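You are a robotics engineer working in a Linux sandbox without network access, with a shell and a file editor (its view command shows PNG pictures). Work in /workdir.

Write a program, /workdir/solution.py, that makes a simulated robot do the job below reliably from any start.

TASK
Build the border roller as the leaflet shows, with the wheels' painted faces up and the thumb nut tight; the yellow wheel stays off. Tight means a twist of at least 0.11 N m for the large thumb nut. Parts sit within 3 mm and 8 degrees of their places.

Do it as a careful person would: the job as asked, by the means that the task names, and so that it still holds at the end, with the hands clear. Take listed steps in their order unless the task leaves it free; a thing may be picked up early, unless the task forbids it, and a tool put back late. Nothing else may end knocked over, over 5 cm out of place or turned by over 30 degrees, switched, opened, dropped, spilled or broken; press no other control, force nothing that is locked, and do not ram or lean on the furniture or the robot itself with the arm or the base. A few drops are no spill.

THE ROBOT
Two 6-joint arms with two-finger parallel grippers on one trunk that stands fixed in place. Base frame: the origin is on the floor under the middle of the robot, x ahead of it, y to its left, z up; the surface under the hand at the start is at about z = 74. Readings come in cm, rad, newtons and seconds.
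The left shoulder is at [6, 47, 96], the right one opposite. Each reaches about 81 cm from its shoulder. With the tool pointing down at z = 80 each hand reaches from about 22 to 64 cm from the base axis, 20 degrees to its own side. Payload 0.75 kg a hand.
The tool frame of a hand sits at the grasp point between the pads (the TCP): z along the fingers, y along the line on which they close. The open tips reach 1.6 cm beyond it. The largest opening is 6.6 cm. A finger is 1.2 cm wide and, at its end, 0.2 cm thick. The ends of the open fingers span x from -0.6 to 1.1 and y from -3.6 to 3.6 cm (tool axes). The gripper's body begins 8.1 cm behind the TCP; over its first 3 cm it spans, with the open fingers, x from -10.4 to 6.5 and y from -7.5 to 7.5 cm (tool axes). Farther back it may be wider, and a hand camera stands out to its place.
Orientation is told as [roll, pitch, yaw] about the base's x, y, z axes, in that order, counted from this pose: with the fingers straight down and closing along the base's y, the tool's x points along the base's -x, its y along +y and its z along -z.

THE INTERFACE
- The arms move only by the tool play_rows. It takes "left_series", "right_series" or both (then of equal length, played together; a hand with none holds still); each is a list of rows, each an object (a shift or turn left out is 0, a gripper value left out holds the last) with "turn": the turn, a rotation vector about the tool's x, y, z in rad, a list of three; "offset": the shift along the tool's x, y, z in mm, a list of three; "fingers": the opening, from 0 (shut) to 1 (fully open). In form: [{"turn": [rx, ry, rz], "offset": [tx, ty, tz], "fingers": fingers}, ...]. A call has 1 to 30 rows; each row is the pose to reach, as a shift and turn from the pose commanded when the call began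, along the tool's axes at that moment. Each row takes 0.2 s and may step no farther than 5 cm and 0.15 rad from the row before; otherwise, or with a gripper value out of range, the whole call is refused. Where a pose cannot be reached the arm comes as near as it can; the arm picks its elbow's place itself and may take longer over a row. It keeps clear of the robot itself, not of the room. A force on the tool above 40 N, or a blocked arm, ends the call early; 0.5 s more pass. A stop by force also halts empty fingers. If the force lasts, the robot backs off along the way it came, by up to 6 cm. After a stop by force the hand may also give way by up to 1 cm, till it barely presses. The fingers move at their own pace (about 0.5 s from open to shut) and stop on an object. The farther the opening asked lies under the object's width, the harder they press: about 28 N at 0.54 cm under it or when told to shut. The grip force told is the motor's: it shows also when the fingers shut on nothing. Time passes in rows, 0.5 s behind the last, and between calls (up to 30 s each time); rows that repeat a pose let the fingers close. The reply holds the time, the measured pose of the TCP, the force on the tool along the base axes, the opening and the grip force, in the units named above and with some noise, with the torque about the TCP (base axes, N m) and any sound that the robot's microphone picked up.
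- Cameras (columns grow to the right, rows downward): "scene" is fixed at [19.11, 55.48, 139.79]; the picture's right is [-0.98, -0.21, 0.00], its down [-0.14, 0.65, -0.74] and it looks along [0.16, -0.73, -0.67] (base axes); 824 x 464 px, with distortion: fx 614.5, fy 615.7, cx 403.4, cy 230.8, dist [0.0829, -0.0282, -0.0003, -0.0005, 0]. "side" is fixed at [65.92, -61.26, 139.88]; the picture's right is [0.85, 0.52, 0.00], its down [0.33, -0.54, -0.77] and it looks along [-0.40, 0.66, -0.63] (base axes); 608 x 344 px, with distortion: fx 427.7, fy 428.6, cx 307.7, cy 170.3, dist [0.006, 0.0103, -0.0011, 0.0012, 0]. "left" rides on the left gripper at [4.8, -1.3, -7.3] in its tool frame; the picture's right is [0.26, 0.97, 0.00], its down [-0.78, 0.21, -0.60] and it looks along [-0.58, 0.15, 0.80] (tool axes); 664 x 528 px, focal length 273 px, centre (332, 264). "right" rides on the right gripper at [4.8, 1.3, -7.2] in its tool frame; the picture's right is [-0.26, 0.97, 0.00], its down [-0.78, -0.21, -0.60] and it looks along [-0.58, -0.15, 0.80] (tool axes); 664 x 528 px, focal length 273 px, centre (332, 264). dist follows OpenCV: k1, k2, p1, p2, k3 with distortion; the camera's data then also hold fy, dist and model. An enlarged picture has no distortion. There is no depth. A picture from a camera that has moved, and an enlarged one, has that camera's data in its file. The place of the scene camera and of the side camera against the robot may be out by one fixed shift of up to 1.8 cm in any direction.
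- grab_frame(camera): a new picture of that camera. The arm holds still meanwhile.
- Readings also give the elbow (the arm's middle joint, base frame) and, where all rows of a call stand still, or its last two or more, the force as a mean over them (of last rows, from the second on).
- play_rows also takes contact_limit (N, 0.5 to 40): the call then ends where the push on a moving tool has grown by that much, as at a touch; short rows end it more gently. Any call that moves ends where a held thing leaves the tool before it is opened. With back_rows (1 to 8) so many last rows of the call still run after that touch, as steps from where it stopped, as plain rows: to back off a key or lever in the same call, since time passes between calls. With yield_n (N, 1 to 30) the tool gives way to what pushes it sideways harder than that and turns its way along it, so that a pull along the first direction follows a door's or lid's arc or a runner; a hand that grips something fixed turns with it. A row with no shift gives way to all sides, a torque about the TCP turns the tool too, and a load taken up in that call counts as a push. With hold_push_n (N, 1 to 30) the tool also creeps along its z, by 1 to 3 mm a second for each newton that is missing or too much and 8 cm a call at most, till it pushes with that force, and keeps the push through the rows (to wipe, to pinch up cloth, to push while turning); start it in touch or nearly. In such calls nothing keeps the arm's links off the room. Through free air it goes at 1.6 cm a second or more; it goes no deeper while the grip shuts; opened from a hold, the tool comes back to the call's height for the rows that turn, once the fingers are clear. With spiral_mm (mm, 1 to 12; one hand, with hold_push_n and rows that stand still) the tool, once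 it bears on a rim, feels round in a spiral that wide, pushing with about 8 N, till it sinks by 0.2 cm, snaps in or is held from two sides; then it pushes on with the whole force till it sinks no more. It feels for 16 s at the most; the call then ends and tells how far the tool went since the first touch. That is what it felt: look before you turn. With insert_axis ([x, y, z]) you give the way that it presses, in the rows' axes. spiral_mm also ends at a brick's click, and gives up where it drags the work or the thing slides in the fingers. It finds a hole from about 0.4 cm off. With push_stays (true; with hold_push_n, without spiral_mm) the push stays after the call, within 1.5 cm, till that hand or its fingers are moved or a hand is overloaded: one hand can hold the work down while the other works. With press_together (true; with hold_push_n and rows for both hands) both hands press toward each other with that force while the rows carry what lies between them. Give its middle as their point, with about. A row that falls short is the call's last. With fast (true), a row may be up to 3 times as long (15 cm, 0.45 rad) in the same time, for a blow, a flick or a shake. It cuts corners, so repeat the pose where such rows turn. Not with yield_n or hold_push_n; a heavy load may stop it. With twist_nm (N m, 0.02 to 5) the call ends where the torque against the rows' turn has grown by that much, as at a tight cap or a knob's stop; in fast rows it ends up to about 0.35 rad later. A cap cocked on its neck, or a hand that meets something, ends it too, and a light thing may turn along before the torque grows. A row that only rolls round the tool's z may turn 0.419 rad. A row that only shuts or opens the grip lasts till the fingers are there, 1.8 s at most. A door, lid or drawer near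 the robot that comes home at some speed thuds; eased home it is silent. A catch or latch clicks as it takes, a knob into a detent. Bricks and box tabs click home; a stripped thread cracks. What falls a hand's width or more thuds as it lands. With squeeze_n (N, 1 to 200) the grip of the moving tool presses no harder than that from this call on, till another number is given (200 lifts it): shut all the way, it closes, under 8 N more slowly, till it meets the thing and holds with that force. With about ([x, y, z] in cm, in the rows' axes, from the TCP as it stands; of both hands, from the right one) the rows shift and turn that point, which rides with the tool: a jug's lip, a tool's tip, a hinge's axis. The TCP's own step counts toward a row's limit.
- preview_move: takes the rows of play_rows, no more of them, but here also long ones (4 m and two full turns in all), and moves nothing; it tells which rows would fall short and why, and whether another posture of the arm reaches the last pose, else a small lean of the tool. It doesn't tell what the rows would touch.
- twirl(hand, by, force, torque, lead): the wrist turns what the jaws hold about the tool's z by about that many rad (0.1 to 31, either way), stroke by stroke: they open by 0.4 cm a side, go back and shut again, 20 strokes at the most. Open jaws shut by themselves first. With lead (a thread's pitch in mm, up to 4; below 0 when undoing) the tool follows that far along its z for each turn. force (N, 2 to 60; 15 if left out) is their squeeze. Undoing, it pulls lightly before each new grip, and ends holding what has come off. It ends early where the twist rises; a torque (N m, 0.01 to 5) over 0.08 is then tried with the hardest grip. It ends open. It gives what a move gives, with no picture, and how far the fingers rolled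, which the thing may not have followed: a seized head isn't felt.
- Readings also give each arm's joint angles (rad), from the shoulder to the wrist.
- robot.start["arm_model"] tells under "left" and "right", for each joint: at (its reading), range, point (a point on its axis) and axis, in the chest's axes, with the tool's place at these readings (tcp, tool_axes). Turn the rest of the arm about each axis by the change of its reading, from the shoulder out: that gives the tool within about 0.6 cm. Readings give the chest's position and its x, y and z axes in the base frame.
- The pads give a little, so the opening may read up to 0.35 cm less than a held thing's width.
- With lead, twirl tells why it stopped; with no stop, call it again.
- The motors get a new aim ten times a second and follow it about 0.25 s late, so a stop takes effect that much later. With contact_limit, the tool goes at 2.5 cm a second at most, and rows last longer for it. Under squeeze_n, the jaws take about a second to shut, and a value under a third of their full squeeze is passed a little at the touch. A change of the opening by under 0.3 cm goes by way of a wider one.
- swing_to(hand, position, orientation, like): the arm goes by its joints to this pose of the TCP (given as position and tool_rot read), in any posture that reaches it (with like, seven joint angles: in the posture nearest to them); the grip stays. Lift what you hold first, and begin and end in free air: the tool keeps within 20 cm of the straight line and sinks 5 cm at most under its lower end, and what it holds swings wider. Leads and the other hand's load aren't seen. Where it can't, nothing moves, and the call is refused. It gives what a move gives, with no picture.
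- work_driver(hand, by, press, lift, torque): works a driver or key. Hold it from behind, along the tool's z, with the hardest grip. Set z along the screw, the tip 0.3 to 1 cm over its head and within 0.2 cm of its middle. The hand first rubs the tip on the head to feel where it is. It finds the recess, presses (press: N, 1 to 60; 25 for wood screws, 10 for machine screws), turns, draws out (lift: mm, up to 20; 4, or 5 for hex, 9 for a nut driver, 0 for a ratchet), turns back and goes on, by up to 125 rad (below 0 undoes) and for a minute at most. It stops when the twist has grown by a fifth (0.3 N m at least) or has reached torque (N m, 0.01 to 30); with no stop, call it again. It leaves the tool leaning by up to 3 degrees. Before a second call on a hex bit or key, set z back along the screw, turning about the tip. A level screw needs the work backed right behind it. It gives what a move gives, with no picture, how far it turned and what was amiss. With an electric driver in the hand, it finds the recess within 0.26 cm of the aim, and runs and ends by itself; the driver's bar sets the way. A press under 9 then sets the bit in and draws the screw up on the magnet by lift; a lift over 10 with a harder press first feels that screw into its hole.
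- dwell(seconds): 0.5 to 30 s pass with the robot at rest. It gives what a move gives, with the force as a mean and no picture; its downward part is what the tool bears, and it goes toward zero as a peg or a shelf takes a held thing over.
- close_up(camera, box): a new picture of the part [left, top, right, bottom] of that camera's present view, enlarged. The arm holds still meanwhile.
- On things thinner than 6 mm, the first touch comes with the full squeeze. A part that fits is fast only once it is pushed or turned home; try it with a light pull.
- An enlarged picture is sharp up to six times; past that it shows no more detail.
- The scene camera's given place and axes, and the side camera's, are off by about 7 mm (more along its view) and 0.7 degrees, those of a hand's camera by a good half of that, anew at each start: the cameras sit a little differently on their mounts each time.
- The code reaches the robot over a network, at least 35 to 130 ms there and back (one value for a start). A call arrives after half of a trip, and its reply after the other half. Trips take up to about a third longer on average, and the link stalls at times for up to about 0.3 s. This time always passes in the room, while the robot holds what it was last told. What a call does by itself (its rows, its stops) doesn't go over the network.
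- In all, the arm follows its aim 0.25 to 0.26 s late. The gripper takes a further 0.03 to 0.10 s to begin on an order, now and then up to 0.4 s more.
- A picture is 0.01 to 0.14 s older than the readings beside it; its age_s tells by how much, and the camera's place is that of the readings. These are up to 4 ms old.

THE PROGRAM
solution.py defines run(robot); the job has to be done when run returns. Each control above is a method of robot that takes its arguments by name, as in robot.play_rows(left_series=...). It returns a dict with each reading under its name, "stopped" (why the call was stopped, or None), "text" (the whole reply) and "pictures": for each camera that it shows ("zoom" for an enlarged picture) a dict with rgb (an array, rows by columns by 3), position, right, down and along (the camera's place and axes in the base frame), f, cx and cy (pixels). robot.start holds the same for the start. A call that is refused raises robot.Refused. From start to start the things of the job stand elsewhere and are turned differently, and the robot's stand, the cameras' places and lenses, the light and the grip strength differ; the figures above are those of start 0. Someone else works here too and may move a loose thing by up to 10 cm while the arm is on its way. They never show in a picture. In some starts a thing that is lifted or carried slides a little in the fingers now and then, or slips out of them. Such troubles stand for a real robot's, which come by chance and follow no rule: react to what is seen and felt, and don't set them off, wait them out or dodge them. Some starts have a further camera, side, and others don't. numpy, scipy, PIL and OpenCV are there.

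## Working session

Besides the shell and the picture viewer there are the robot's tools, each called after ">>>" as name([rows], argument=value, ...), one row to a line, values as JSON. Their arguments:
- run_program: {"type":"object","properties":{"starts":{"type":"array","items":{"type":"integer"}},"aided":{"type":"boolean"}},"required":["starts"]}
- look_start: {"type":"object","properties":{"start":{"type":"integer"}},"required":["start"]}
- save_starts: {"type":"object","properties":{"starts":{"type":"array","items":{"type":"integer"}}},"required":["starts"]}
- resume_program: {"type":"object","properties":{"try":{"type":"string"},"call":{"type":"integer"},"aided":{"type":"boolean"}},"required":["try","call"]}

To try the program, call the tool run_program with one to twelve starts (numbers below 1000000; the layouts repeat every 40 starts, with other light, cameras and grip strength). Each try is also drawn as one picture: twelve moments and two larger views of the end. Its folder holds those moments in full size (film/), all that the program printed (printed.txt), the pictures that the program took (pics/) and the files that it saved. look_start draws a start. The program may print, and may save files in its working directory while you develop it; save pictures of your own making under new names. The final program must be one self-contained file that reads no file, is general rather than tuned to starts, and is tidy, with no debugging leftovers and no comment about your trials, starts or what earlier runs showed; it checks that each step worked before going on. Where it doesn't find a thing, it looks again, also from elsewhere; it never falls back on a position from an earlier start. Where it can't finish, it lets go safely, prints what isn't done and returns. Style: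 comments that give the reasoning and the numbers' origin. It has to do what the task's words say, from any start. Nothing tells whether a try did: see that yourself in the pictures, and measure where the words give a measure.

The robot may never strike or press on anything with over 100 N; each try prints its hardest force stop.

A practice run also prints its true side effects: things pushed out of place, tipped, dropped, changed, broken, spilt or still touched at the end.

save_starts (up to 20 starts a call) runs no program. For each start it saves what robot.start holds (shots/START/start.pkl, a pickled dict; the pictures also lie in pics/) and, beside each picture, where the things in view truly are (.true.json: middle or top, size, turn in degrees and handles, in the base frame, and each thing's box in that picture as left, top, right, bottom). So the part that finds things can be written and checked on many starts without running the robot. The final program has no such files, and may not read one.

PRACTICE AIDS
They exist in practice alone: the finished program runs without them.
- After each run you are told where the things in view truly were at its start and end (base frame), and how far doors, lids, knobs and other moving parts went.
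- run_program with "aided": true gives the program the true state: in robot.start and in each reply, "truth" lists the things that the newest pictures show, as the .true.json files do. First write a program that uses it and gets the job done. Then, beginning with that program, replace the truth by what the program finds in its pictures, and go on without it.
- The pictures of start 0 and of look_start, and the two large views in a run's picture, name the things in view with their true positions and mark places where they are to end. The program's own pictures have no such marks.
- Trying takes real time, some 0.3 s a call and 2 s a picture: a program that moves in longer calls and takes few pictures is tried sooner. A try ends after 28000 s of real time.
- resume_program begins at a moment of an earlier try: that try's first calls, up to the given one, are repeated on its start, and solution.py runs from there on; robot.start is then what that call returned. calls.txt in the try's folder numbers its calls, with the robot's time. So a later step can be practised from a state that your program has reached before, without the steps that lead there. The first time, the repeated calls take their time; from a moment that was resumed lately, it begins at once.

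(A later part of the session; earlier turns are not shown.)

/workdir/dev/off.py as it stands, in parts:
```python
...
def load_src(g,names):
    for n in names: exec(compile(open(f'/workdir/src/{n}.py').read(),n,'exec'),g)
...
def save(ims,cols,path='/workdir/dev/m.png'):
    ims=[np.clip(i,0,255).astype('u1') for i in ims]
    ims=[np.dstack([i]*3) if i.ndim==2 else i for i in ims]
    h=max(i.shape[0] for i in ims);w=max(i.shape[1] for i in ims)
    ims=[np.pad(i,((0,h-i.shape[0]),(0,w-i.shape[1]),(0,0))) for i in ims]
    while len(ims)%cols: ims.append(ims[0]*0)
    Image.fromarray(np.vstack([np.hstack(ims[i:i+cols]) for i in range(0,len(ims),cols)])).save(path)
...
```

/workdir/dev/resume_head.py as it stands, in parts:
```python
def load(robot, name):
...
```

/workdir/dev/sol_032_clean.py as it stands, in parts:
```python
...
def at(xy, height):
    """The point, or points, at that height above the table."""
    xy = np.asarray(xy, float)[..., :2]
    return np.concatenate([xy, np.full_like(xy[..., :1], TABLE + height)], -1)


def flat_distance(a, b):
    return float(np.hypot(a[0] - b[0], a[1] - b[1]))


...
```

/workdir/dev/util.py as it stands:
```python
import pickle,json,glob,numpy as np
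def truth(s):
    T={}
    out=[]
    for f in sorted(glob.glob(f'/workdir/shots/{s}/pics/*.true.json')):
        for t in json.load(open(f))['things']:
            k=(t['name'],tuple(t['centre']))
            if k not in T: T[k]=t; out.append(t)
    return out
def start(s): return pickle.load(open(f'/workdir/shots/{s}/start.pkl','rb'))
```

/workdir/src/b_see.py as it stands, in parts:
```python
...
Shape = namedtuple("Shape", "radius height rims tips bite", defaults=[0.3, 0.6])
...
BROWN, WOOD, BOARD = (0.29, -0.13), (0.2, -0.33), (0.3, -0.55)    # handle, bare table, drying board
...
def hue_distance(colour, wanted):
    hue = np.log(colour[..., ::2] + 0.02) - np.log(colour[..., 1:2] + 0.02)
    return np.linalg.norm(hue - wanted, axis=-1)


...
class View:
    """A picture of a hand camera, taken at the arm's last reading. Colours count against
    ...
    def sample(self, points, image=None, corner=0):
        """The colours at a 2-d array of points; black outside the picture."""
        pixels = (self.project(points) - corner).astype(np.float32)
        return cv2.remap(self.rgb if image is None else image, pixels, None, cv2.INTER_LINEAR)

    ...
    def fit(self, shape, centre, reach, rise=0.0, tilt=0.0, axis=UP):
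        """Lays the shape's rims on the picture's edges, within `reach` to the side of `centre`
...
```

```bash
cd /workdir; for s in 4 13 19 22 28 34; do echo "=== $s"; grep "DROP\|SETBACK\|TROUBLE\|STOPPED\|examined\|leads\|TIP\|SHIFT\|blob" runs/036_start$s/dev.txt | cut -c1-200; done
```

```text
=== 4
[58] SHIFT to [30.  0.] 75.0 cost 36
[198] DROP spacer moved 0.7 [49.2, -21.9, 74.4] yaw -178.0 tilt 0
[214] DROP spacer moved 1.3 [49.2, -20.6, 74.4] yaw -170.0 tilt 0
[230] DROP spacer moved 0.8 [48.8, -21.3, 74.4] yaw -163.0 tilt 0
[250] DROP spacer moved 0.7 [48.2, -21.0, 74.4] yaw -164.0 tilt 0
[265] DROP spacer moved 0.6 [47.8, -20.6, 74.4] yaw -169.0 tilt 0
[276] SETBACK the fingers did not close on the part
[381]   examined spacer [33.38 14.95] -> (array([33.42, 15.05]), 'upright', np.float64(0.0))
[387]   examined spacer [ 49.5  -15.64] -> (array([ 49.57, -15.6 ]), 'upright', np.float64(0.0))
[394]   examined spacer [35.93  4.58] -> (array([35.88,  4.68]), 'upright', np.float64(0.0))
[394]   leads []
[571] DROP spacer moved 3.1 [34.4, 2.0, 74.4] yaw 61.0 tilt 0
[586] DROP spacer moved 0.3 [34.1, 2.0, 74.4] yaw -92.0 tilt 180
[602] DROP spacer moved 1.7 [34.6, 0.4, 74.4] yaw 51.0 tilt 0
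[602] SETBACK dropped
[700]   examined spacer [34.8   0.41] -> (array([34.73,  0.47]), 'upright', np.float64(0.0))
[700]   leads [[17.8, -23.6]]
[771] DROP red moved 0.1 [39.6, -0.7, 74.8] yaw 11.0 tilt 0
[784] STOPPED stopped in row 6 (right hand): the held thing left the tool; the commanded pose is now the measured one [39.37 -0.71 84.91] 0.0 [-3.0, -1.9, -0.1] []
[784] SETBACK the right arm did not arrive (stopped in row 6 (right hand): the held thing left the tool; the commanded pose is now the measured one)
[884]   examined red [38.94  0.1 ] -> (array([38.79,  0.08]), 'upright', np.float64(0.0))
[884]   leads []
[943] DROP nut moved 4.7 [39.5, -20.1, 74.7] yaw 27.0 tilt 180
[943] SETBACK dropped
[1046]   examined nut [ 39.72 -20.12] -> (array([ 39.73, -20.06]), 'flipped', np.float64(0.0))
[1046]   leads []
[1046] TIP to [44.    0.    1.35] 90.0 [-0.78  0.   -0.63] cost 4
[1083]   blob [0.26 0.04] [1.42 2.55] 90
[1083]   examined nut [44.  0.] -> (array([44.26,  0.04]), 'on edge', np.float64(90.0))
[1083] TIP to [32.   12.    1.22] -0.0 [ 0.63  0.   -0.78] cost 2
[1118]   examined nut [32. 12.] -> (array([32.03, 12.06]), 'upright', np.float64(0.0))
=== 13
[58] SHIFT to [26.  2.] -30.0 cost 25
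[192] DROP spacer moved 0.3 [33.3, 15.6, 74.4] yaw -65.0 tilt 0
[203] SETBACK the fingers did not close on the part
[298]   examined spacer [25.14 10.58] -> (array([25.19, 10.64]), 'upright', np.float64(0.0))
[304]   examined spacer [ 34.58 -20.74] -> (array([ 34.61, -20.71]), 'upright', np.float64(0.0))
[310]   examined spacer [45.43 12.87] -> (array([45.38, 12.99]), 'upright', np.float64(0.0))
[310]   leads [[18.6, 18.2]]
[487] DROP spacer moved 0.7 [25.9, 10.5, 74.4] yaw -63.0 tilt 0
[508] DROP spacer moved 1.6 [27.2, 11.4, 74.4] yaw -61.0 tilt 0
[524] DROP spacer moved 4.6 [26.9, 6.8, 74.4] yaw 34.0 tilt 180
[540] DROP spacer moved 1.6 [27.8, 5.5, 74.9] yaw 5.0 tilt 90
[540] SETBACK dropped
[636]   leads [[19.0, 24.4], [27.8, 5.6]]
[640]   blob [-0.22  1.66] [1.54 3.92] 28
[640]   examined spacer [19.  24.4] -> None
[643]   blob [-1.21 -1.62] [4.31 3.94] 6
[643]   examined spacer [27.8  5.6] -> None
[737]   leads [[27.2, 5.4], [18.4, 24.6], [24.2, 2.0], [14.2, 21.0]]
[739]   blob [-0.45 -0.65] [3.42 5.11] 78
[739]   examined spacer [27.2  5.4] -> None
[742]   blob [ 0.37 -2.82] [0.1  1.34] 45
[742]   blob [0.22 1.31] [1.41 4.12] 25
[742]   examined spacer [18.4 24.6] -> None
[745]   examined spacer [24.2  2. ] -> None
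[747]   examined spacer [14.2 21. ] -> None
[849]   leads [[27.6, 5.4], [18.6, 18.8]]
[851]   blob [-0.45 -0.71] [3.55 5.  ] 71
[851]   examined spacer [27.6  5.4] -> None
[854]   blob [0.01 3.04] [0.75 2.12] 70
[854]   examined spacer [18.6 18.8] -> (array([18.61, 21.84]), 'on edge', np.float64(250.0))
[854] SHIFT to [28. 16.] 95.0 cost 162
[876] SETBACK the fingers did not close on the part
[977]   leads [[27.8, 5.6], [19.2, 24.6]]
[978]   blob [-1.2  -1.61] [4.33 3.9 ] 5
[978]   examined spacer [27.8  5.6] -> None
[982]   blob [-0.58 -2.17] [0.12 2.65] 45
[982]   blob [-0.43  2.24] [1.5 2.9] 53
[982]   examined spacer [19.2 24.6] -> None
[1074]   leads [[27.0, 5.4], [18.4, 24.6], [24.0, 2.2]]
[1076]   blob [-0.36 -0.64] [3.23 4.93] 81
[1076]   examined spacer [27.   5.4] -> None
[1079]   blob [0.92 0.52] [1.4  0.43] 85
[1079]   blob [-0.35  2.54] [0.84 1.27] 4
[1079]   examined spacer [18.4 24.6] -> None
[1082]   examined spacer [24.   2.2] -> None
[1182]   leads [[27.6, 5.2], [18.6, 18.0]]
[1184]   blob [-0.52 -0.45] [3.44 4.95] 72
[1184]   examined spacer [27.6  5.2] -> None
[1186]   blob [-0.16  3.21] [0.31 1.52] 86
[1186]   examined spacer [18.6 18. ] -> None
[1278]   leads [[27.8, 5.4], [19.0, 24.4]]
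[1280]   blob [-0.44 -0.7 ] [3.52 4.9 ] 66
[1280]   examined spacer [27.8  5.4] -> None
[1283]   blob [ 0.26 -2.81] [0.56 1.12] 18
[1283]   blob [-0.29  1.7 ] [1.52 3.9 ] 28
[1283]   examined spacer [19.  24.4] -> None
[1283] TROUBLE the spacer part is not to be seen
=== 19
[56] SHIFT to [26.  0.] 75.0 cost 30
[183] DROP spacer moved 1.1 [32.3, -13.3, 74.4] yaw 5.0 tilt 0
[198] DROP spacer moved 0.3 [32.0, -13.3, 74.4] yaw 16.0 tilt 0
[212] DROP spacer moved 4.6 [36.6, -13.3, 74.4] yaw 156.0 tilt 180
[229] DROP spacer moved 1.8 [35.2, -12.1, 74.4] yaw -92.0 tilt 0
[240] SETBACK the fingers did not close on the part
[339]   examined spacer [31.82  9.1 ] -> (array([31.8 ,  9.07]), 'upright', np.float64(0.0))
[345]   examined spacer [46.43  4.78] -> (array([46.3 ,  4.76]), 'upright', np.float64(0.0))
[352]   examined spacer [ 42.18 -10.61] -> (array([ 42.2, -10.6]), 'upright', np.float64(0.0))
[352]   leads [[19.6, 18.0]]
[528] DROP spacer moved 1.0 [45.3, 4.6, 74.9] yaw -33.0 tilt 90
[528] SETBACK dropped
[619]   leads [[46.0, 4.2], [19.8, 24.0]]
[627]   blob [0.06 0.29] [1.02 1.97] 56
[627]   examined spacer [46.   4.2] -> (array([46.06,  4.49]), 'on edge', np.float64(236.0))
[627] TIP to [ 34.   -16.     1.09] 30.0 [ 0.63  0.   -0.78] cost 9
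[658]   examined spacer [ 34. -16.] -> (array([ 33.9 , -15.83]), 'upright', np.float64(0.0))
[709] DROP red moved 1.5 [25.3, 20.3, 74.8] yaw 47.0 tilt 0
[725] DROP red moved 6.4 [30.5, 24.1, 74.8] yaw 73.0 tilt 0
[742] DROP red moved 5.6 [30.5, 29.7, 74.8] yaw 65.0 tilt 0
[742] SETBACK dropped
[835]   examined red [31.58 29.65] -> (array([31.52, 29.65]), 'upright', np.float64(0.0))
[835]   leads []
[881] DROP nut moved 4.4 [40.1, 14.0, 74.7] yaw 155.0 tilt 180
[881] SETBACK dropped
[981]   examined nut [40.91 13.92] -> (array([40.89, 13.96]), 'flipped', np.float64(0.0))
[981]   leads [[14.2, 41.8], [18.4, 27.8]]
[981] TIP to [40.    0.    1.35] -90.0 [-0.78  0.   -0.63] cost 4
[1019]   blob [-0.09  0.19] [1.42 2.51] 90
[1019]   examined nut [40.  0.] -> (array([39.91,  0.19]), 'on edge', np.float64(270.0))
[1019] TIP to [ 34.   -10.     1.22] -15.0 [ 0.63  0.   -0.78] cost 3
[1055]   examined nut [ 34. -10.] -> (array([33.6 , -9.87]), 'upright', np.float64(0.0))
=== 22
[57] SHIFT to [26. -2.] 105.0 cost 37
[195] DROP spacer moved 0.6 [38.1, 7.3, 74.4] yaw -110.0 tilt 0
[210] DROP spacer moved 2.7 [38.0, 10.0, 74.4] yaw -88.0 tilt 0
[221] SETBACK the fingers did not close on the part
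[320]   examined spacer [35.35  1.02] -> (array([35.35,  1.09]), 'upright', np.float64(0.0))
[323]   examined spacer [44.95 18.05] -> (array([44.99, 18.06]), 'upright', np.float64(0.0))
[326]   examined spacer [20.72 12.73] -> (array([20.75, 12.8 ]), 'upright', np.float64(0.0))
[326]   leads []
[510] DROP spacer moved 0.3 [20.6, 13.1, 74.4] yaw 61.0 tilt 0
[526] DROP spacer moved 4.9 [22.1, 8.4, 74.4] yaw -54.0 tilt 180
[526] SETBACK dropped
[624]   examined spacer [21.88  8.31] -> (array([21.89,  8.38]), 'upright', np.float64(0.0))
[624]   leads [[28.2, -1.8]]
[679] DROP red moved 2.8 [25.0, 9.5, 74.8] yaw 37.0 tilt 0
[699] DROP red moved 7.6 [19.8, 3.9, 74.8] yaw -112.0 tilt 180
[699] SETBACK dropped
[792]   leads [[19.4, 4.0]]
[799]   examined red [19.4  4. ] -> (array([19.59,  3.9 ]), 'flipped', np.float64(0.0))
[799] TROUBLE the red part cannot be brought to the axle
=== 28
[56] SHIFT to [26.  2.] 105.0 cost 26
[188] DROP spacer moved 1.6 [30.1, 16.7, 74.4] yaw 8.0 tilt 0
[202] DROP spacer moved 5.5 [33.7, 12.5, 74.4] yaw 45.0 tilt 0
[217] DROP spacer moved 8.3 [40.6, 17.2, 74.4] yaw -62.0 tilt 180
[232] DROP spacer moved 5.4 [44.2, 13.2, 74.4] yaw 151.0 tilt 0
[250] DROP spacer moved 2.4 [46.4, 12.2, 74.4] yaw -25.0 tilt 180
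[250] SETBACK dropped
[346]   examined spacer [46.61 12.43] -> (array([46.64, 12.46]), 'upright', np.float64(0.0))
[351]   examined spacer [31.12 12.61] -> (array([31.21, 12.58]), 'upright', np.float64(0.0))
[357]   examined spacer [49.92 13.26] -> (array([49.91, 13.34]), 'upright', np.float64(0.0))
[357]   leads []
[515] SETBACK the fingers did not close on the part
[606]   examined spacer [47.41 19.92] -> (array([47.42, 20.01]), 'upright', np.float64(0.0))
[606]   leads []
[654] DROP red moved 3.6 [28.0, 27.1, 74.8] yaw 150.0 tilt 0
[672] DROP red moved 9.7 [36.9, 31.0, 74.8] yaw 52.0 tilt 180
[672] SETBACK dropped
[764]   leads [[37.0, 30.8]]
[768]   examined red [37.  30.8] -> (array([37.05, 31.13]), 'flipped', np.float64(0.0))
[768] TIP to [36.  24.   2.7] -90.0 [-0.85  0.   -0.53] cost 4
[799]   blob [ 0.31 -0.1 ] [1.63 5.  ] 90
[799]   examined red [36. 24.] -> (array([36.31, 23.9 ]), 'on edge', np.float64(90.0))
[799] TIP to [32.   10.    1.09] -105.0 [-0.78  0.   -0.63] cost 3
[830]   examined red [32. 10.] -> (array([32.1 ,  9.89]), 'upright', np.float64(0.0))
[879] DROP nut moved 4.7 [42.8, 13.4, 74.7] yaw -80.0 tilt 180
[879] SETBACK dropped
[979]   examined nut [42.96 13.56] -> (array([43.05, 13.6 ]), 'flipped', np.float64(0.0))
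[979]   leads []
[979] TIP to [40.   18.    1.35] -90.0 [ 0.63  0.   -0.78] cost 5
[992] SETBACK the nut part is not where or as it was
[1088]   examined nut [42.98 13.55] -> (array([43.04, 13.61]), 'flipped', np.float64(0.0))
[1088]   leads [[16.6, 32.2], [24.2, 2.6]]
[1088] TIP to [40.   18.    1.35] -90.0 [-0.78  0.   -0.63] cost 5
[1126]   blob [-0.39  0.11] [2.51 1.43] 0
[1126]   examined nut [40. 18.] -> (array([39.61, 18.11]), 'on edge', np.float64(270.0))
[1126] TIP to [40.    2.    1.09] -90.0 [-0.78  0.   -0.63] cost 3
[1160]   examined nut [40.  2.] -> (array([39.87,  2.09]), 'upright', np.float64(0.0))
=== 34
[57] SHIFT to [26.  0.] 90.0 cost 27
[92] STOPPED stopped in row 3 (right hand): the force on the tool passed its limit at 45 N (the readings are from after the stop); the commanded pose is now the measured one [26.34  0.64 84.71] 0.46 [
[92] SETBACK the right arm did not arrive (stopped in row 3 (right hand): the force on the tool passed its limit at 45 N (the readings are from after the stop); the commanded pose is now the measured 
[189]   examined spacer [30.69 10.1 ] -> (array([30.77, 10.09]), 'upright', np.float64(0.0))
[195]   examined spacer [ 44.51 -18.19] -> (array([ 44.58, -18.18]), 'upright', np.float64(0.0))
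[202]   examined spacer [43.15  5.88] -> (array([43.13,  5.99]), 'upright', np.float64(0.0))
[202]   leads [[18.6, -20.2], [18.6, 24.6], [16.4, -28.2]]
[202] SHIFT to [28.  0.] 90.0 cost 27
[218] STOPPED stopped in row 2 (left hand): the held thing left the tool; the commanded pose is now the measured one [43.65  0.87 86.86] 0.0 [-13.7, 13.8, -0.4] []
[218] SETBACK the left arm did not arrive (stopped in row 2 (left hand): the held thing left the tool; the commanded pose is now the measured one)
[317]   examined spacer [30.72 10.14] -> (array([30.77, 10.14]), 'upright', np.float64(0.0))
[324]   examined spacer [43.18  5.92] -> (array([43.19,  6.04]), 'upright', np.float64(0.0))
[331]   examined spacer [ 44.52 -18.15] -> (array([ 44.56, -18.18]), 'upright', np.float64(0.0))
[331]   leads [[18.6, 17.4], [18.6, 19.8]]
[331] SHIFT to [26.  0.] 105.0 cost 28
[456] DROP spacer moved 3.3 [47.7, -19.1, 74.9] yaw -107.0 tilt 90
[456] SETBACK dropped
[553]   examined spacer [30.71 10.14] -> (array([30.81, 10.13]), 'upright', np.float64(0.0))
[560]   examined spacer [43.18  5.91] -> (array([43.13,  6.02]), 'upright', np.float64(0.0))
[568]   leads [[47.2, -19.2]]
[572]   blob [ 0.28 -0.  ] [1.97 1.12] 72
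[572]   examined spacer [ 47.2 -19.2] -> (array([ 47.48, -19.2 ]), 'on edge', np.float64(162.0))
[572] TIP to [38.    6.    1.09] 105.0 [-0.78  0.   -0.63] cost 6
[613]   examined spacer [38.  6.] -> (array([37.98,  6.25]), 'upright', np.float64(0.0))
[785] DROP spacer moved 0.9 [31.6, 10.5, 74.4] yaw 10.0 tilt 0
[802] DROP spacer moved 3.6 [35.2, 11.1, 74.4] yaw 133.0 tilt 0
[820] DROP spacer moved 3.6 [32.8, 13.8, 74.4] yaw -87.0 tilt 180
[836] DROP spacer moved 0.4 [33.0, 13.5, 74.4] yaw -87.0 tilt 180
[836] SETBACK dropped
[940]   examined spacer [32.82 13.65] -> (array([32.94, 13.66]), 'upright', np.float64(0.0))
[940]   leads [[18.6, 19.8], [18.6, 15.8]]
[992] DROP red moved 2.7 [32.7, 21.4, 74.8] yaw -132.0 tilt 0
[1008] DROP red moved 0.9 [32.3, 20.6, 74.8] yaw -150.0 tilt 0
[1023] DROP red moved 0.6 [31.7, 20.7, 74.8] yaw -138.0 tilt 0
[1023] SETBACK dropped
[1116]   examined red [31.57 20.86] -> (array([31.61, 20.8 ]), 'upright', np.float64(0.0))
[1116]   leads []
[1165] DROP nut moved 5.3 [48.0, 21.8, 74.7] yaw -160.0 tilt 180
[1165] SETBACK dropped
[1260]   examined nut [47.82 21.74] -> (array([47.85, 21.82]), 'flipped', np.float64(0.0))
[1260]   leads [[17.4, 25.8], [16.2, 32.0], [24.6, -0.2]]
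[1260] TIP to [40.    0.    1.35] -90.0 [-0.78  0.   -0.63] cost 4
[1296]   blob [-0.15 -0.08] [1.42 2.55] 90
[1296]   examined nut [40.  0.] -> (array([39.85, -0.08]), 'on edge', np.float64(270.0))
[1296] TIP to [ 36.   -12.     1.22] -15.0 [ 0.63  0.   -0.78] cost 3
[1333]   examined nut [ 36. -12.] -> (array([ 35.92, -12.03]), 'upright', np.float64(0.0))
```

```bash
cd /workdir; head -48 runs/036_start34/dev.txt | cut -c1-330; grep -n "" runs/036_start34/calls.txt | sed -n 40,75p | cut -c1-200
```

```text
[57] survey [('blue', [54.2, 13.9]), ('green', [38.1, -9.9]), ('red', [34.6, 19.5]), ('yellow', [50.4, -7.1]), ('spacer', [43.2, 5.9]), ('spacer', [30.7, 10.1]), ('spacer', [44.6, -18.2]), ('nut', [42.9, 20.2]), ('handle', [43.6, -0.2])] -174.0 0.8099306 0.28 [58.2, -25.0, 26.8, 20.0]
[57]   errors [ 2.27  0.07  0.38 -5.76 -1.15 -1.88] [-1.31 -0.93  0.81] [ 0.17 -0.05  0.01]
[57]   errors [-1.34 -0.27  0.54  2.71  1.02 -0.51] [ 3.12  1.27 -1.82] [-0.13  0.19  0.13]
[57] SHIFT to [26.  0.] 90.0 cost 27
[57] PICK handle [43.6 -0.2] right 75.0 15.0
[76]   work [0.46 2.75] 0.57
[77]   work [0.62 0.17] 0.58
[81]   closing [-0.34 -0.49  0.26]
[82]   grip 0.68
[90] FAR OFF [ 0.    0.04  0.01 -0.01 -0.01 -0.  ]
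[92] STOPPED stopped in row 3 (right hand): the force on the tool passed its limit at 45 N (the readings are from after the stop); the commanded pose is now the measured one [26.34  0.64 84.71] 0.46 [-4.6, -8.1, -1.0] []
[92] SETBACK the right arm did not arrive (stopped in row 3 (right hand): the force on the tool passed its limit at 45 N (the readings are from after the stop); the commanded pose is now the measured one)
[100]   set down [ 3.51  9.14 29.7 ]
[162] survey [('blue', [54.1, 13.9]), ('green', [38.1, -10.0]), ('red', [34.5, 19.4]), ('yellow', [50.3, -7.1]), ('spacer', [30.7, 10.1]), ('spacer', [44.5, -18.2]), ('spacer', [43.2, 5.9]), ('nut', [42.9, 20.2]), ('handle', [43.4, 1.0])] -180.0 0.8051745 0.33 [58.2, -25.0, 26.8, 20.0]
[162]   errors [ 2.3   0.19  0.33 -5.77 -1.15 -1.85] [-0.75 -1.33  0.3 ] [ 0.05 -0.    0.05]
[162]   errors [-1.33 -0.27  0.46  2.77  1.14 -0.47] [ 3.06  1.25 -1.19] [-0.16  0.19  0.13]
[189]   find spacer [ 0.79 -0.05] 0.63 spacer False
[189]   examined spacer [30.69 10.1 ] -> (array([30.77, 10.09]), 'upright', np.float64(0.0))
[195]   find spacer [0.7  0.11] 0.69 spacer False
[195]   examined spacer [ 44.51 -18.19] -> (array([ 44.58, -18.18]), 'upright', np.float64(0.0))
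[202]   find spacer [-0.25  1.1 ] 0.69 spacer False
[202]   examined spacer [43.15  5.88] -> (array([43.13,  5.99]), 'upright', np.float64(0.0))
[202]   leads [[18.6, -20.2], [18.6, 24.6], [16.4, -28.2]]
[202] SHIFT to [28.  0.] 90.0 cost 27
[202] PICK handle [43.4  1. ] left -75.0 15.0
[208]   work [4.11 1.23] 0.5
[209]   work [-0.41  0.38] 0.57
[214]   closing [ 1.37 -0.23  0.29]
[216]   grip 0.7
[218] STOPPED stopped in row 2 (left hand): the held thing left the tool; the commanded pose is now the measured one [43.65  0.87 86.86] 0.0 [-13.7, 13.8, -0.4] []
[218] SETBACK the left arm did not arrive (stopped in row 2 (left hand): the held thing left the tool; the commanded pose is now the measured one)
[283] survey [('blue', [54.1, 14.0]), ('green', [38.1, -9.9]), ('red', [34.6, 19.5]), ('yellow', [50.4, -7.0]), ('spacer', [30.7, 10.1]), ('spacer', [43.2, 5.9]), ('spacer', [44.5, -18.2]), ('nut', [42.9, 20.3]), ('handle', [43.6, 0.6])] 177.0 0.81795514 0.34 [58.2, -25.0, 26.8, 20.0]
[283]   errors [ 2.28  0.18  0.39 -5.79 -1.19 -1.87] [-0.47 -1.36 -0.06] [ 0.02 -0.01  0.05]
[283]   errors [-1.32 -0.23  0.39  2.76  1.17 -0.46] [ 3.19  1.37 -1.14] [-0.19  0.2   0.13]
[317]   find spacer [0.52 0.  ] 0.61 spacer False
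[317]   examined spacer [30.72 10.14] -> (array([30.77, 10.14]), 'upright', np.float64(0.0))
[324]   find spacer [0.08 1.13] 0.71 spacer False
[324]   examined spacer [43.18  5.92] -> (array([43.19,  6.04]), 'upright', np.float64(0.0))
[331]   find spacer [ 0.4  -0.28] 0.64 spacer False
[331]   examined spacer [ 44.52 -18.15] -> (array([ 44.56, -18.18]), 'upright', np.float64(0.0))
[331]   leads [[18.6, 17.4], [18.6, 19.8]]
[331] SHIFT to [26.  0.] 105.0 cost 28
[331] PICK handle [43.6  0.6] left -75.0 15.0
[340]   work [2.63 1.91] 0.51
[341]   work [-0.08 -0.41] 0.55
[344]   closing [-0.42 -1.29  1.01]
[346]   grip 0.68
[355]   set down [ 0.32 -0.04  2.32]
40:40 76.0 s close_up
41:41 77.3 s play_rows
42:42 77.4 s close_up
43:43 77.6 s preview_move
44:44 78.8 s play_rows
45:45 79.8 s play_rows
46:46 80.8 s play_rows
47:47 82.2 s play_rows
48:48 84.0 s play_rows
49:49 88.1 s play_rows
50:50 89.3 s play_rows
51:51 90.5 s play_rows
52:52 91.8 s play_rows
53:53 93.0 s play_rows
54:54 97.0 s play_rows
55:55 98.3 s play_rows
56:56 99.3 s play_rows
57:57 100.5 s play_rows
58:58 101.9 s play_rows
59:59 103.5 s play_rows
60:60 104.7 s play_rows
61:61 105.5 s swing_to
62:62 109.0 s play_rows
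63:63 111.6 s play_rows
64:64 111.7 s grab_frame
65:65 113.5 s play_rows
66:66 113.6 s grab_frame
67:67 117.9 s play_rows
68:68 118.0 s grab_frame
69:69 122.3 s play_rows
70:70 122.4 s grab_frame
71:71 124.8 s play_rows
72:72 124.9 s grab_frame
73:73 128.0 s play_rows
74:74 128.1 s grab_frame
75:75 131.8 s play_rows
```

View /workdir/runs/036_start34/film.png

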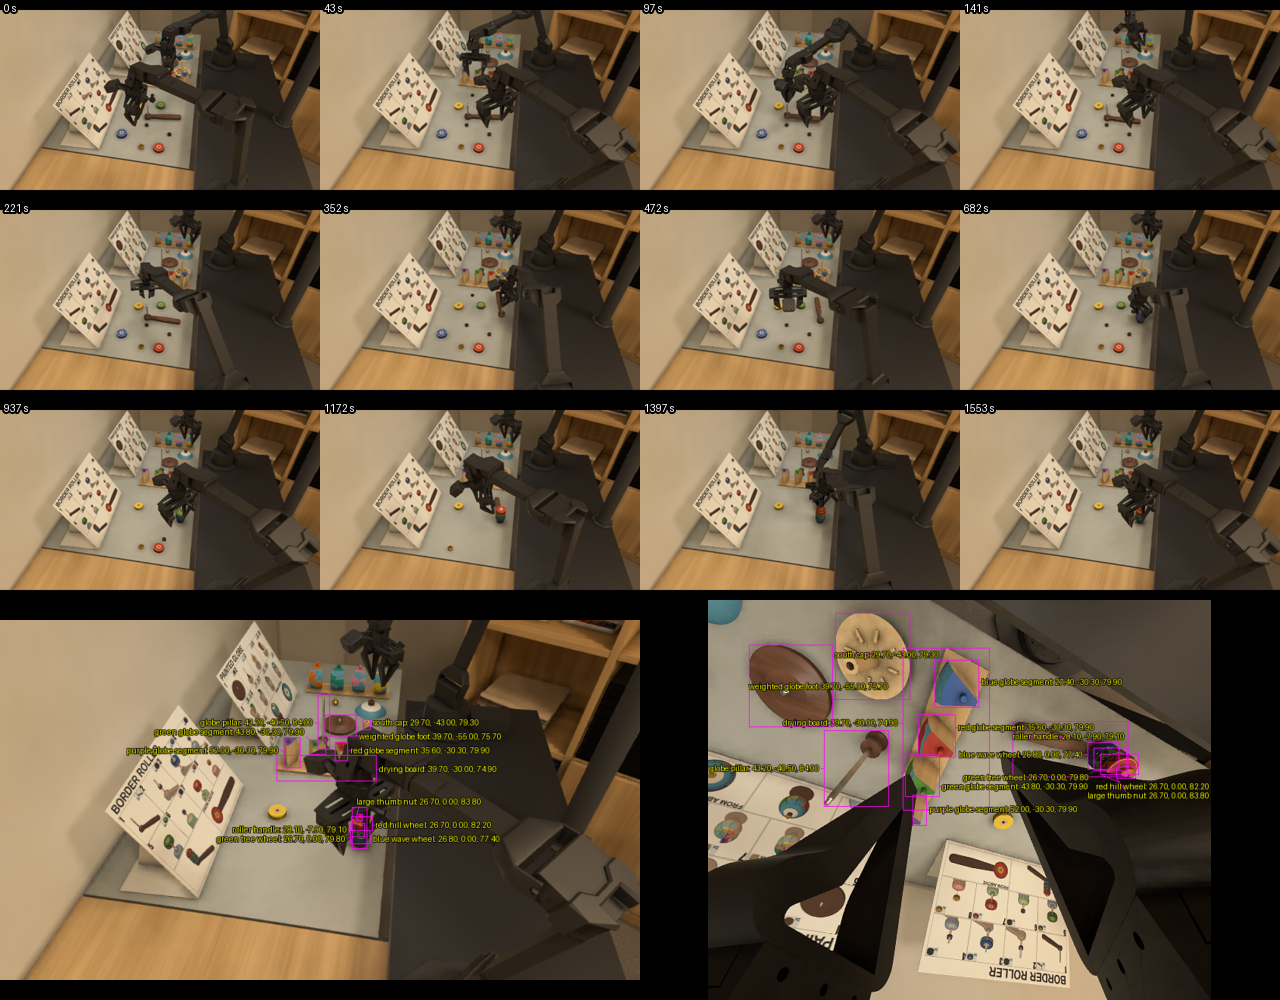

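```bash
cd /workdir; cat dev/ex.py; ls runs/036_start13/pics | grep zoom.png | tail -16 | tr '\n' ' '; python3 -c "
from PIL import Image
import glob
ps=sorted(glob.glob('runs/036_start13/pics/*zoom.png'))[-15:]
m=Image.new('RGB',(1500,900))
for i,p in enumerate(ps): m.paste(Image.open(p).resize((300,300)),(300*(i%5),300*(i//5)))
m.save('dev/m.png')"
```

```text
"""ex.py RUN... : montage of the examine pictures"""
from off import *
import cv2
load_src(globals(),['a_base','b_see'])
ims=[]
for run in sys.argv[1:]:
    last=None
    for v,shape,c,reach,rise,tilt,axis,caller,pic in fits_of(globals(),run,['locate']):
        if reach==2.0 and pic!=last:
            last=pic;im=cv2.resize(v.raw,(300,300),interpolation=cv2.INTER_AREA);cv2.putText(im,pic.split('/')[-1][:3],(3,14),0,.5,(255,0,255));ims.append(im)
save(ims,5)
496_zoom.png 498_zoom.png 500_zoom.png 555_zoom.png 557_zoom.png 559_zoom.png 598_zoom.png 600_zoom.png 602_zoom.png 604_zoom.png 644_zoom.png 646_zoom.png 648_zoom.png 687_zoom.png 689_zoom.png 691_zoom.png 
```

View /workdir/dev/m.png

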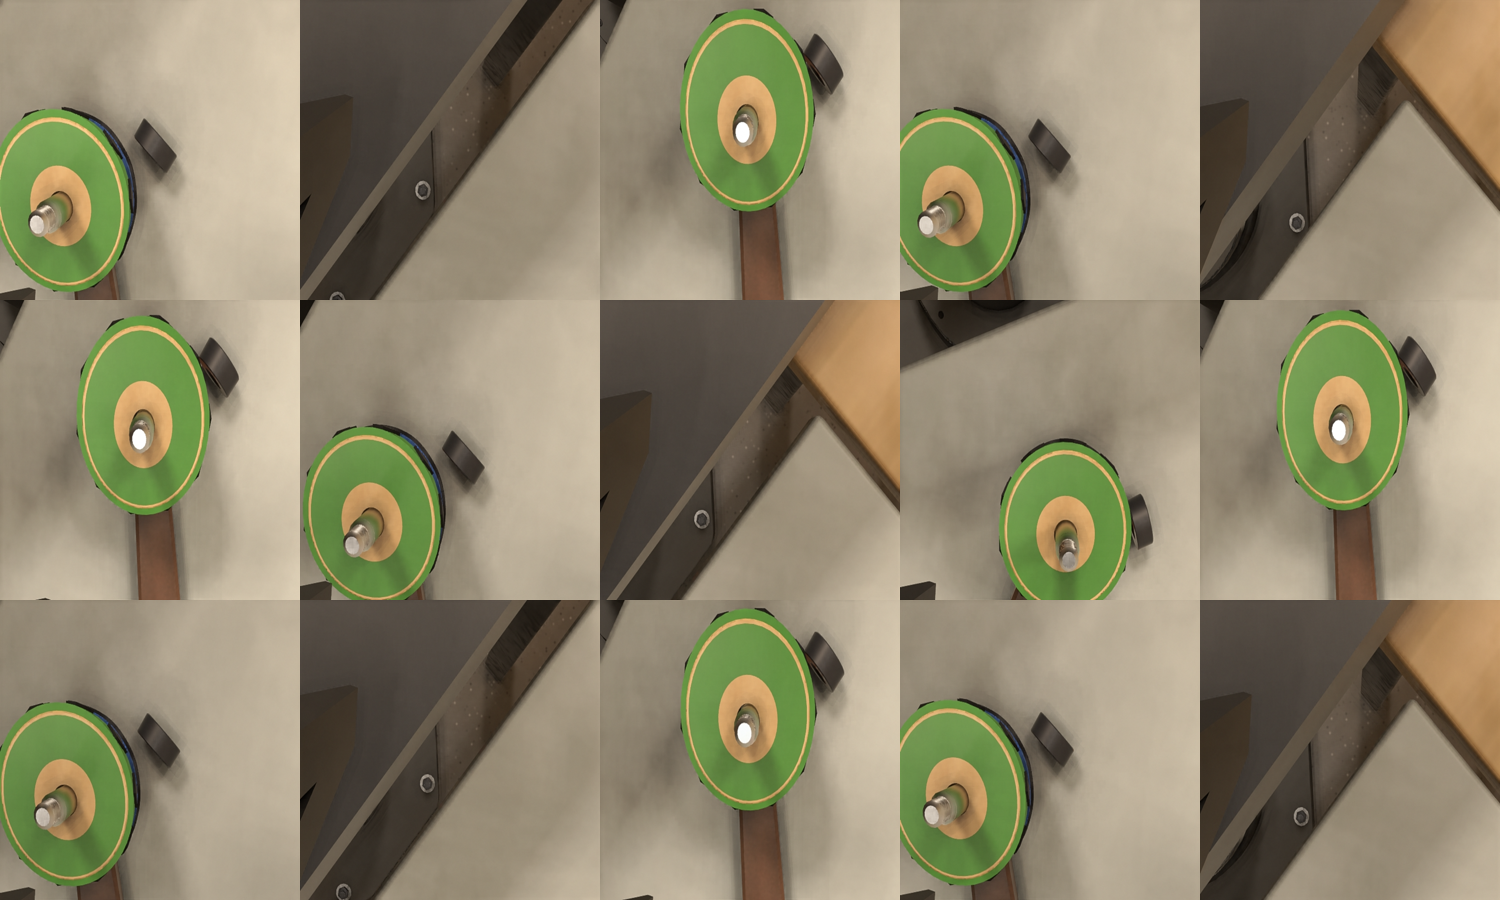

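```bash
cd /workdir/dev; cat > t33.py <<'E'
from off import *
import cv2
load_src(globals(),['a_base','b_see','c_find'])
say=lambda *a:None
import off
def fits2(run):
    LOG,VIEWS,FITS=pickle.load(open(f'/workdir/runs/{run}/log.pkl','rb'))
    pics=sorted((p for p in glob.glob(f'/workdir/runs/{run}/pics/*.png') if '/000_' not in p),key=lambda p:int(p.split('/')[-1].split('_')[0]))
    assert len(pics)==len(VIEWS),(len(pics),len(VIEWS))
    seen=set()
    for n,shape,centre,reach,rise,tilt,axis,caller in FITS:
        if caller!='locate' or reach!=2.0 or n in seen: continue
        seen.add(n)
        side,c,R,f,middle,mat,p,TR=VIEWS[n]
        if flat_distance(c,centre)>1.5 or c[2]<95: continue
        v=View.__new__(View);v.c,v.R,v.f,v.middle,v.number=c,R,f,middle,n
        v.raw=np.array(Image.open(pics[n]).convert('RGB'));rgb=(v.raw/mat).astype('f4');v.rgb=np.where(v.raw>=248,rgb.max(2,keepdims=True),rgb)
        class A: pass
        v.arm=A();v.arm.mat_colour=mat
        yield v,Shape(*shape),centre,pics[n]
if __name__=='__main__':
  ims=[]
  for run in sys.argv[1:]:
    for v,shape,point,pic in fits2(run):
        if shape.radius!=1.0 or v.fit(shape,point,2.0)[2]>.45: continue
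        steps = np.arange(-1, 1, 0.01) * (shape.radius + 2.5)
        plane = at(point, shape.radius) + np.stack(np.meshgrid(steps, steps, [0]), -1)[:, :, 0]
        patch=v.sample(plane);g=np.median(patch,axis=(0,1));c=np.median(patch[95:105,95:105],axis=(0,1))
        print(pic[-12:],g,c,np.log(c[::2]+.02)-np.log(c[1]+.02))
        ims+=[patch*180,255*np.dstack([(patch/g).mean(-1)<.6,(patch/g).mean(-1)<.45,hue_distance(patch,BROWN)>.12])]
  save(ims[:48],8)
E
python3 t33.py 036_start19 036_start34 035_start3 035_start35 036_start13
```

```text
406_zoom.png [1.11 1.11 1.11] [0.49 0.48 0.5 ] [0.02 0.04]
308_zoom.png [1.   1.01 1.02] [0.49 0.5  0.54] [-0.01  0.08]
328_zoom.png [0.88 0.88 0.87] [0.45 0.44 0.46] [0.03 0.04]
347_zoom.png [0.87 0.87 0.86] [0.45 0.43 0.45] [0.03 0.04]
343_zoom.png [0.87 0.88 0.88] [0.32 0.31 0.33] [0.02 0.06]
363_zoom.png [0.79 0.8  0.8 ] [0.39 0.39 0.41] [-0.01  0.06]
402_zoom.png [0.87 0.88 0.88] [0.44 0.45 0.47] [-0.01  0.06]
406_zoom.png [0.51 0.48 0.46] [0.48 0.44 0.42] [ 0.07 -0.05]
408_zoom.png [0.97 0.97 0.96] [0.38 0.36 0.37] [0.04 0.02]
449_zoom.png [0.8  0.81 0.77] [0.31 0.29 0.3 ] [0.06 0.02]
451_zoom.png [0.47 0.46 0.45] [0.54 0.5  0.48] [ 0.07 -0.04]
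453_zoom.png [0.75 0.8  0.69] [0.58 0.84 0.49] [-0.37 -0.52]
455_zoom.png [0.55 0.53 0.55] [0.56 0.54 0.56] [0.03 0.03]
498_zoom.png [0.96 0.96 0.93] [0.48 0.47 0.5 ] [0.02 0.04]
500_zoom.png [0.45 0.44 0.44] [0.48 0.45 0.43] [ 0.07 -0.04]
557_zoom.png [0.91 0.91 0.9 ] [0.37 0.35 0.37] [0.04 0.03]
559_zoom.png [0.51 0.47 0.47] [0.49 0.45 0.42] [ 0.08 -0.06]
600_zoom.png [0.85 0.85 0.82] [0.26 0.25 0.25] [0.05 0.02]
602_zoom.png [0.46 0.44 0.45] [0.51 0.47 0.45] [ 0.06 -0.04]
604_zoom.png [0.8  0.84 0.73] [0.56 0.87 0.45] [-0.43 -0.65]
646_zoom.png [0.83 0.84 0.79] [0.29 0.28 0.27] [ 0.04 -0.04]
648_zoom.png [0.46 0.44 0.44] [0.48 0.45 0.43] [ 0.07 -0.03]
689_zoom.png [0.88 0.88 0.85] [0.33 0.31 0.31] [0.05 0.02]
691_zoom.png [0.5  0.47 0.45] [0.47 0.43 0.41] [ 0.07 -0.05]
```

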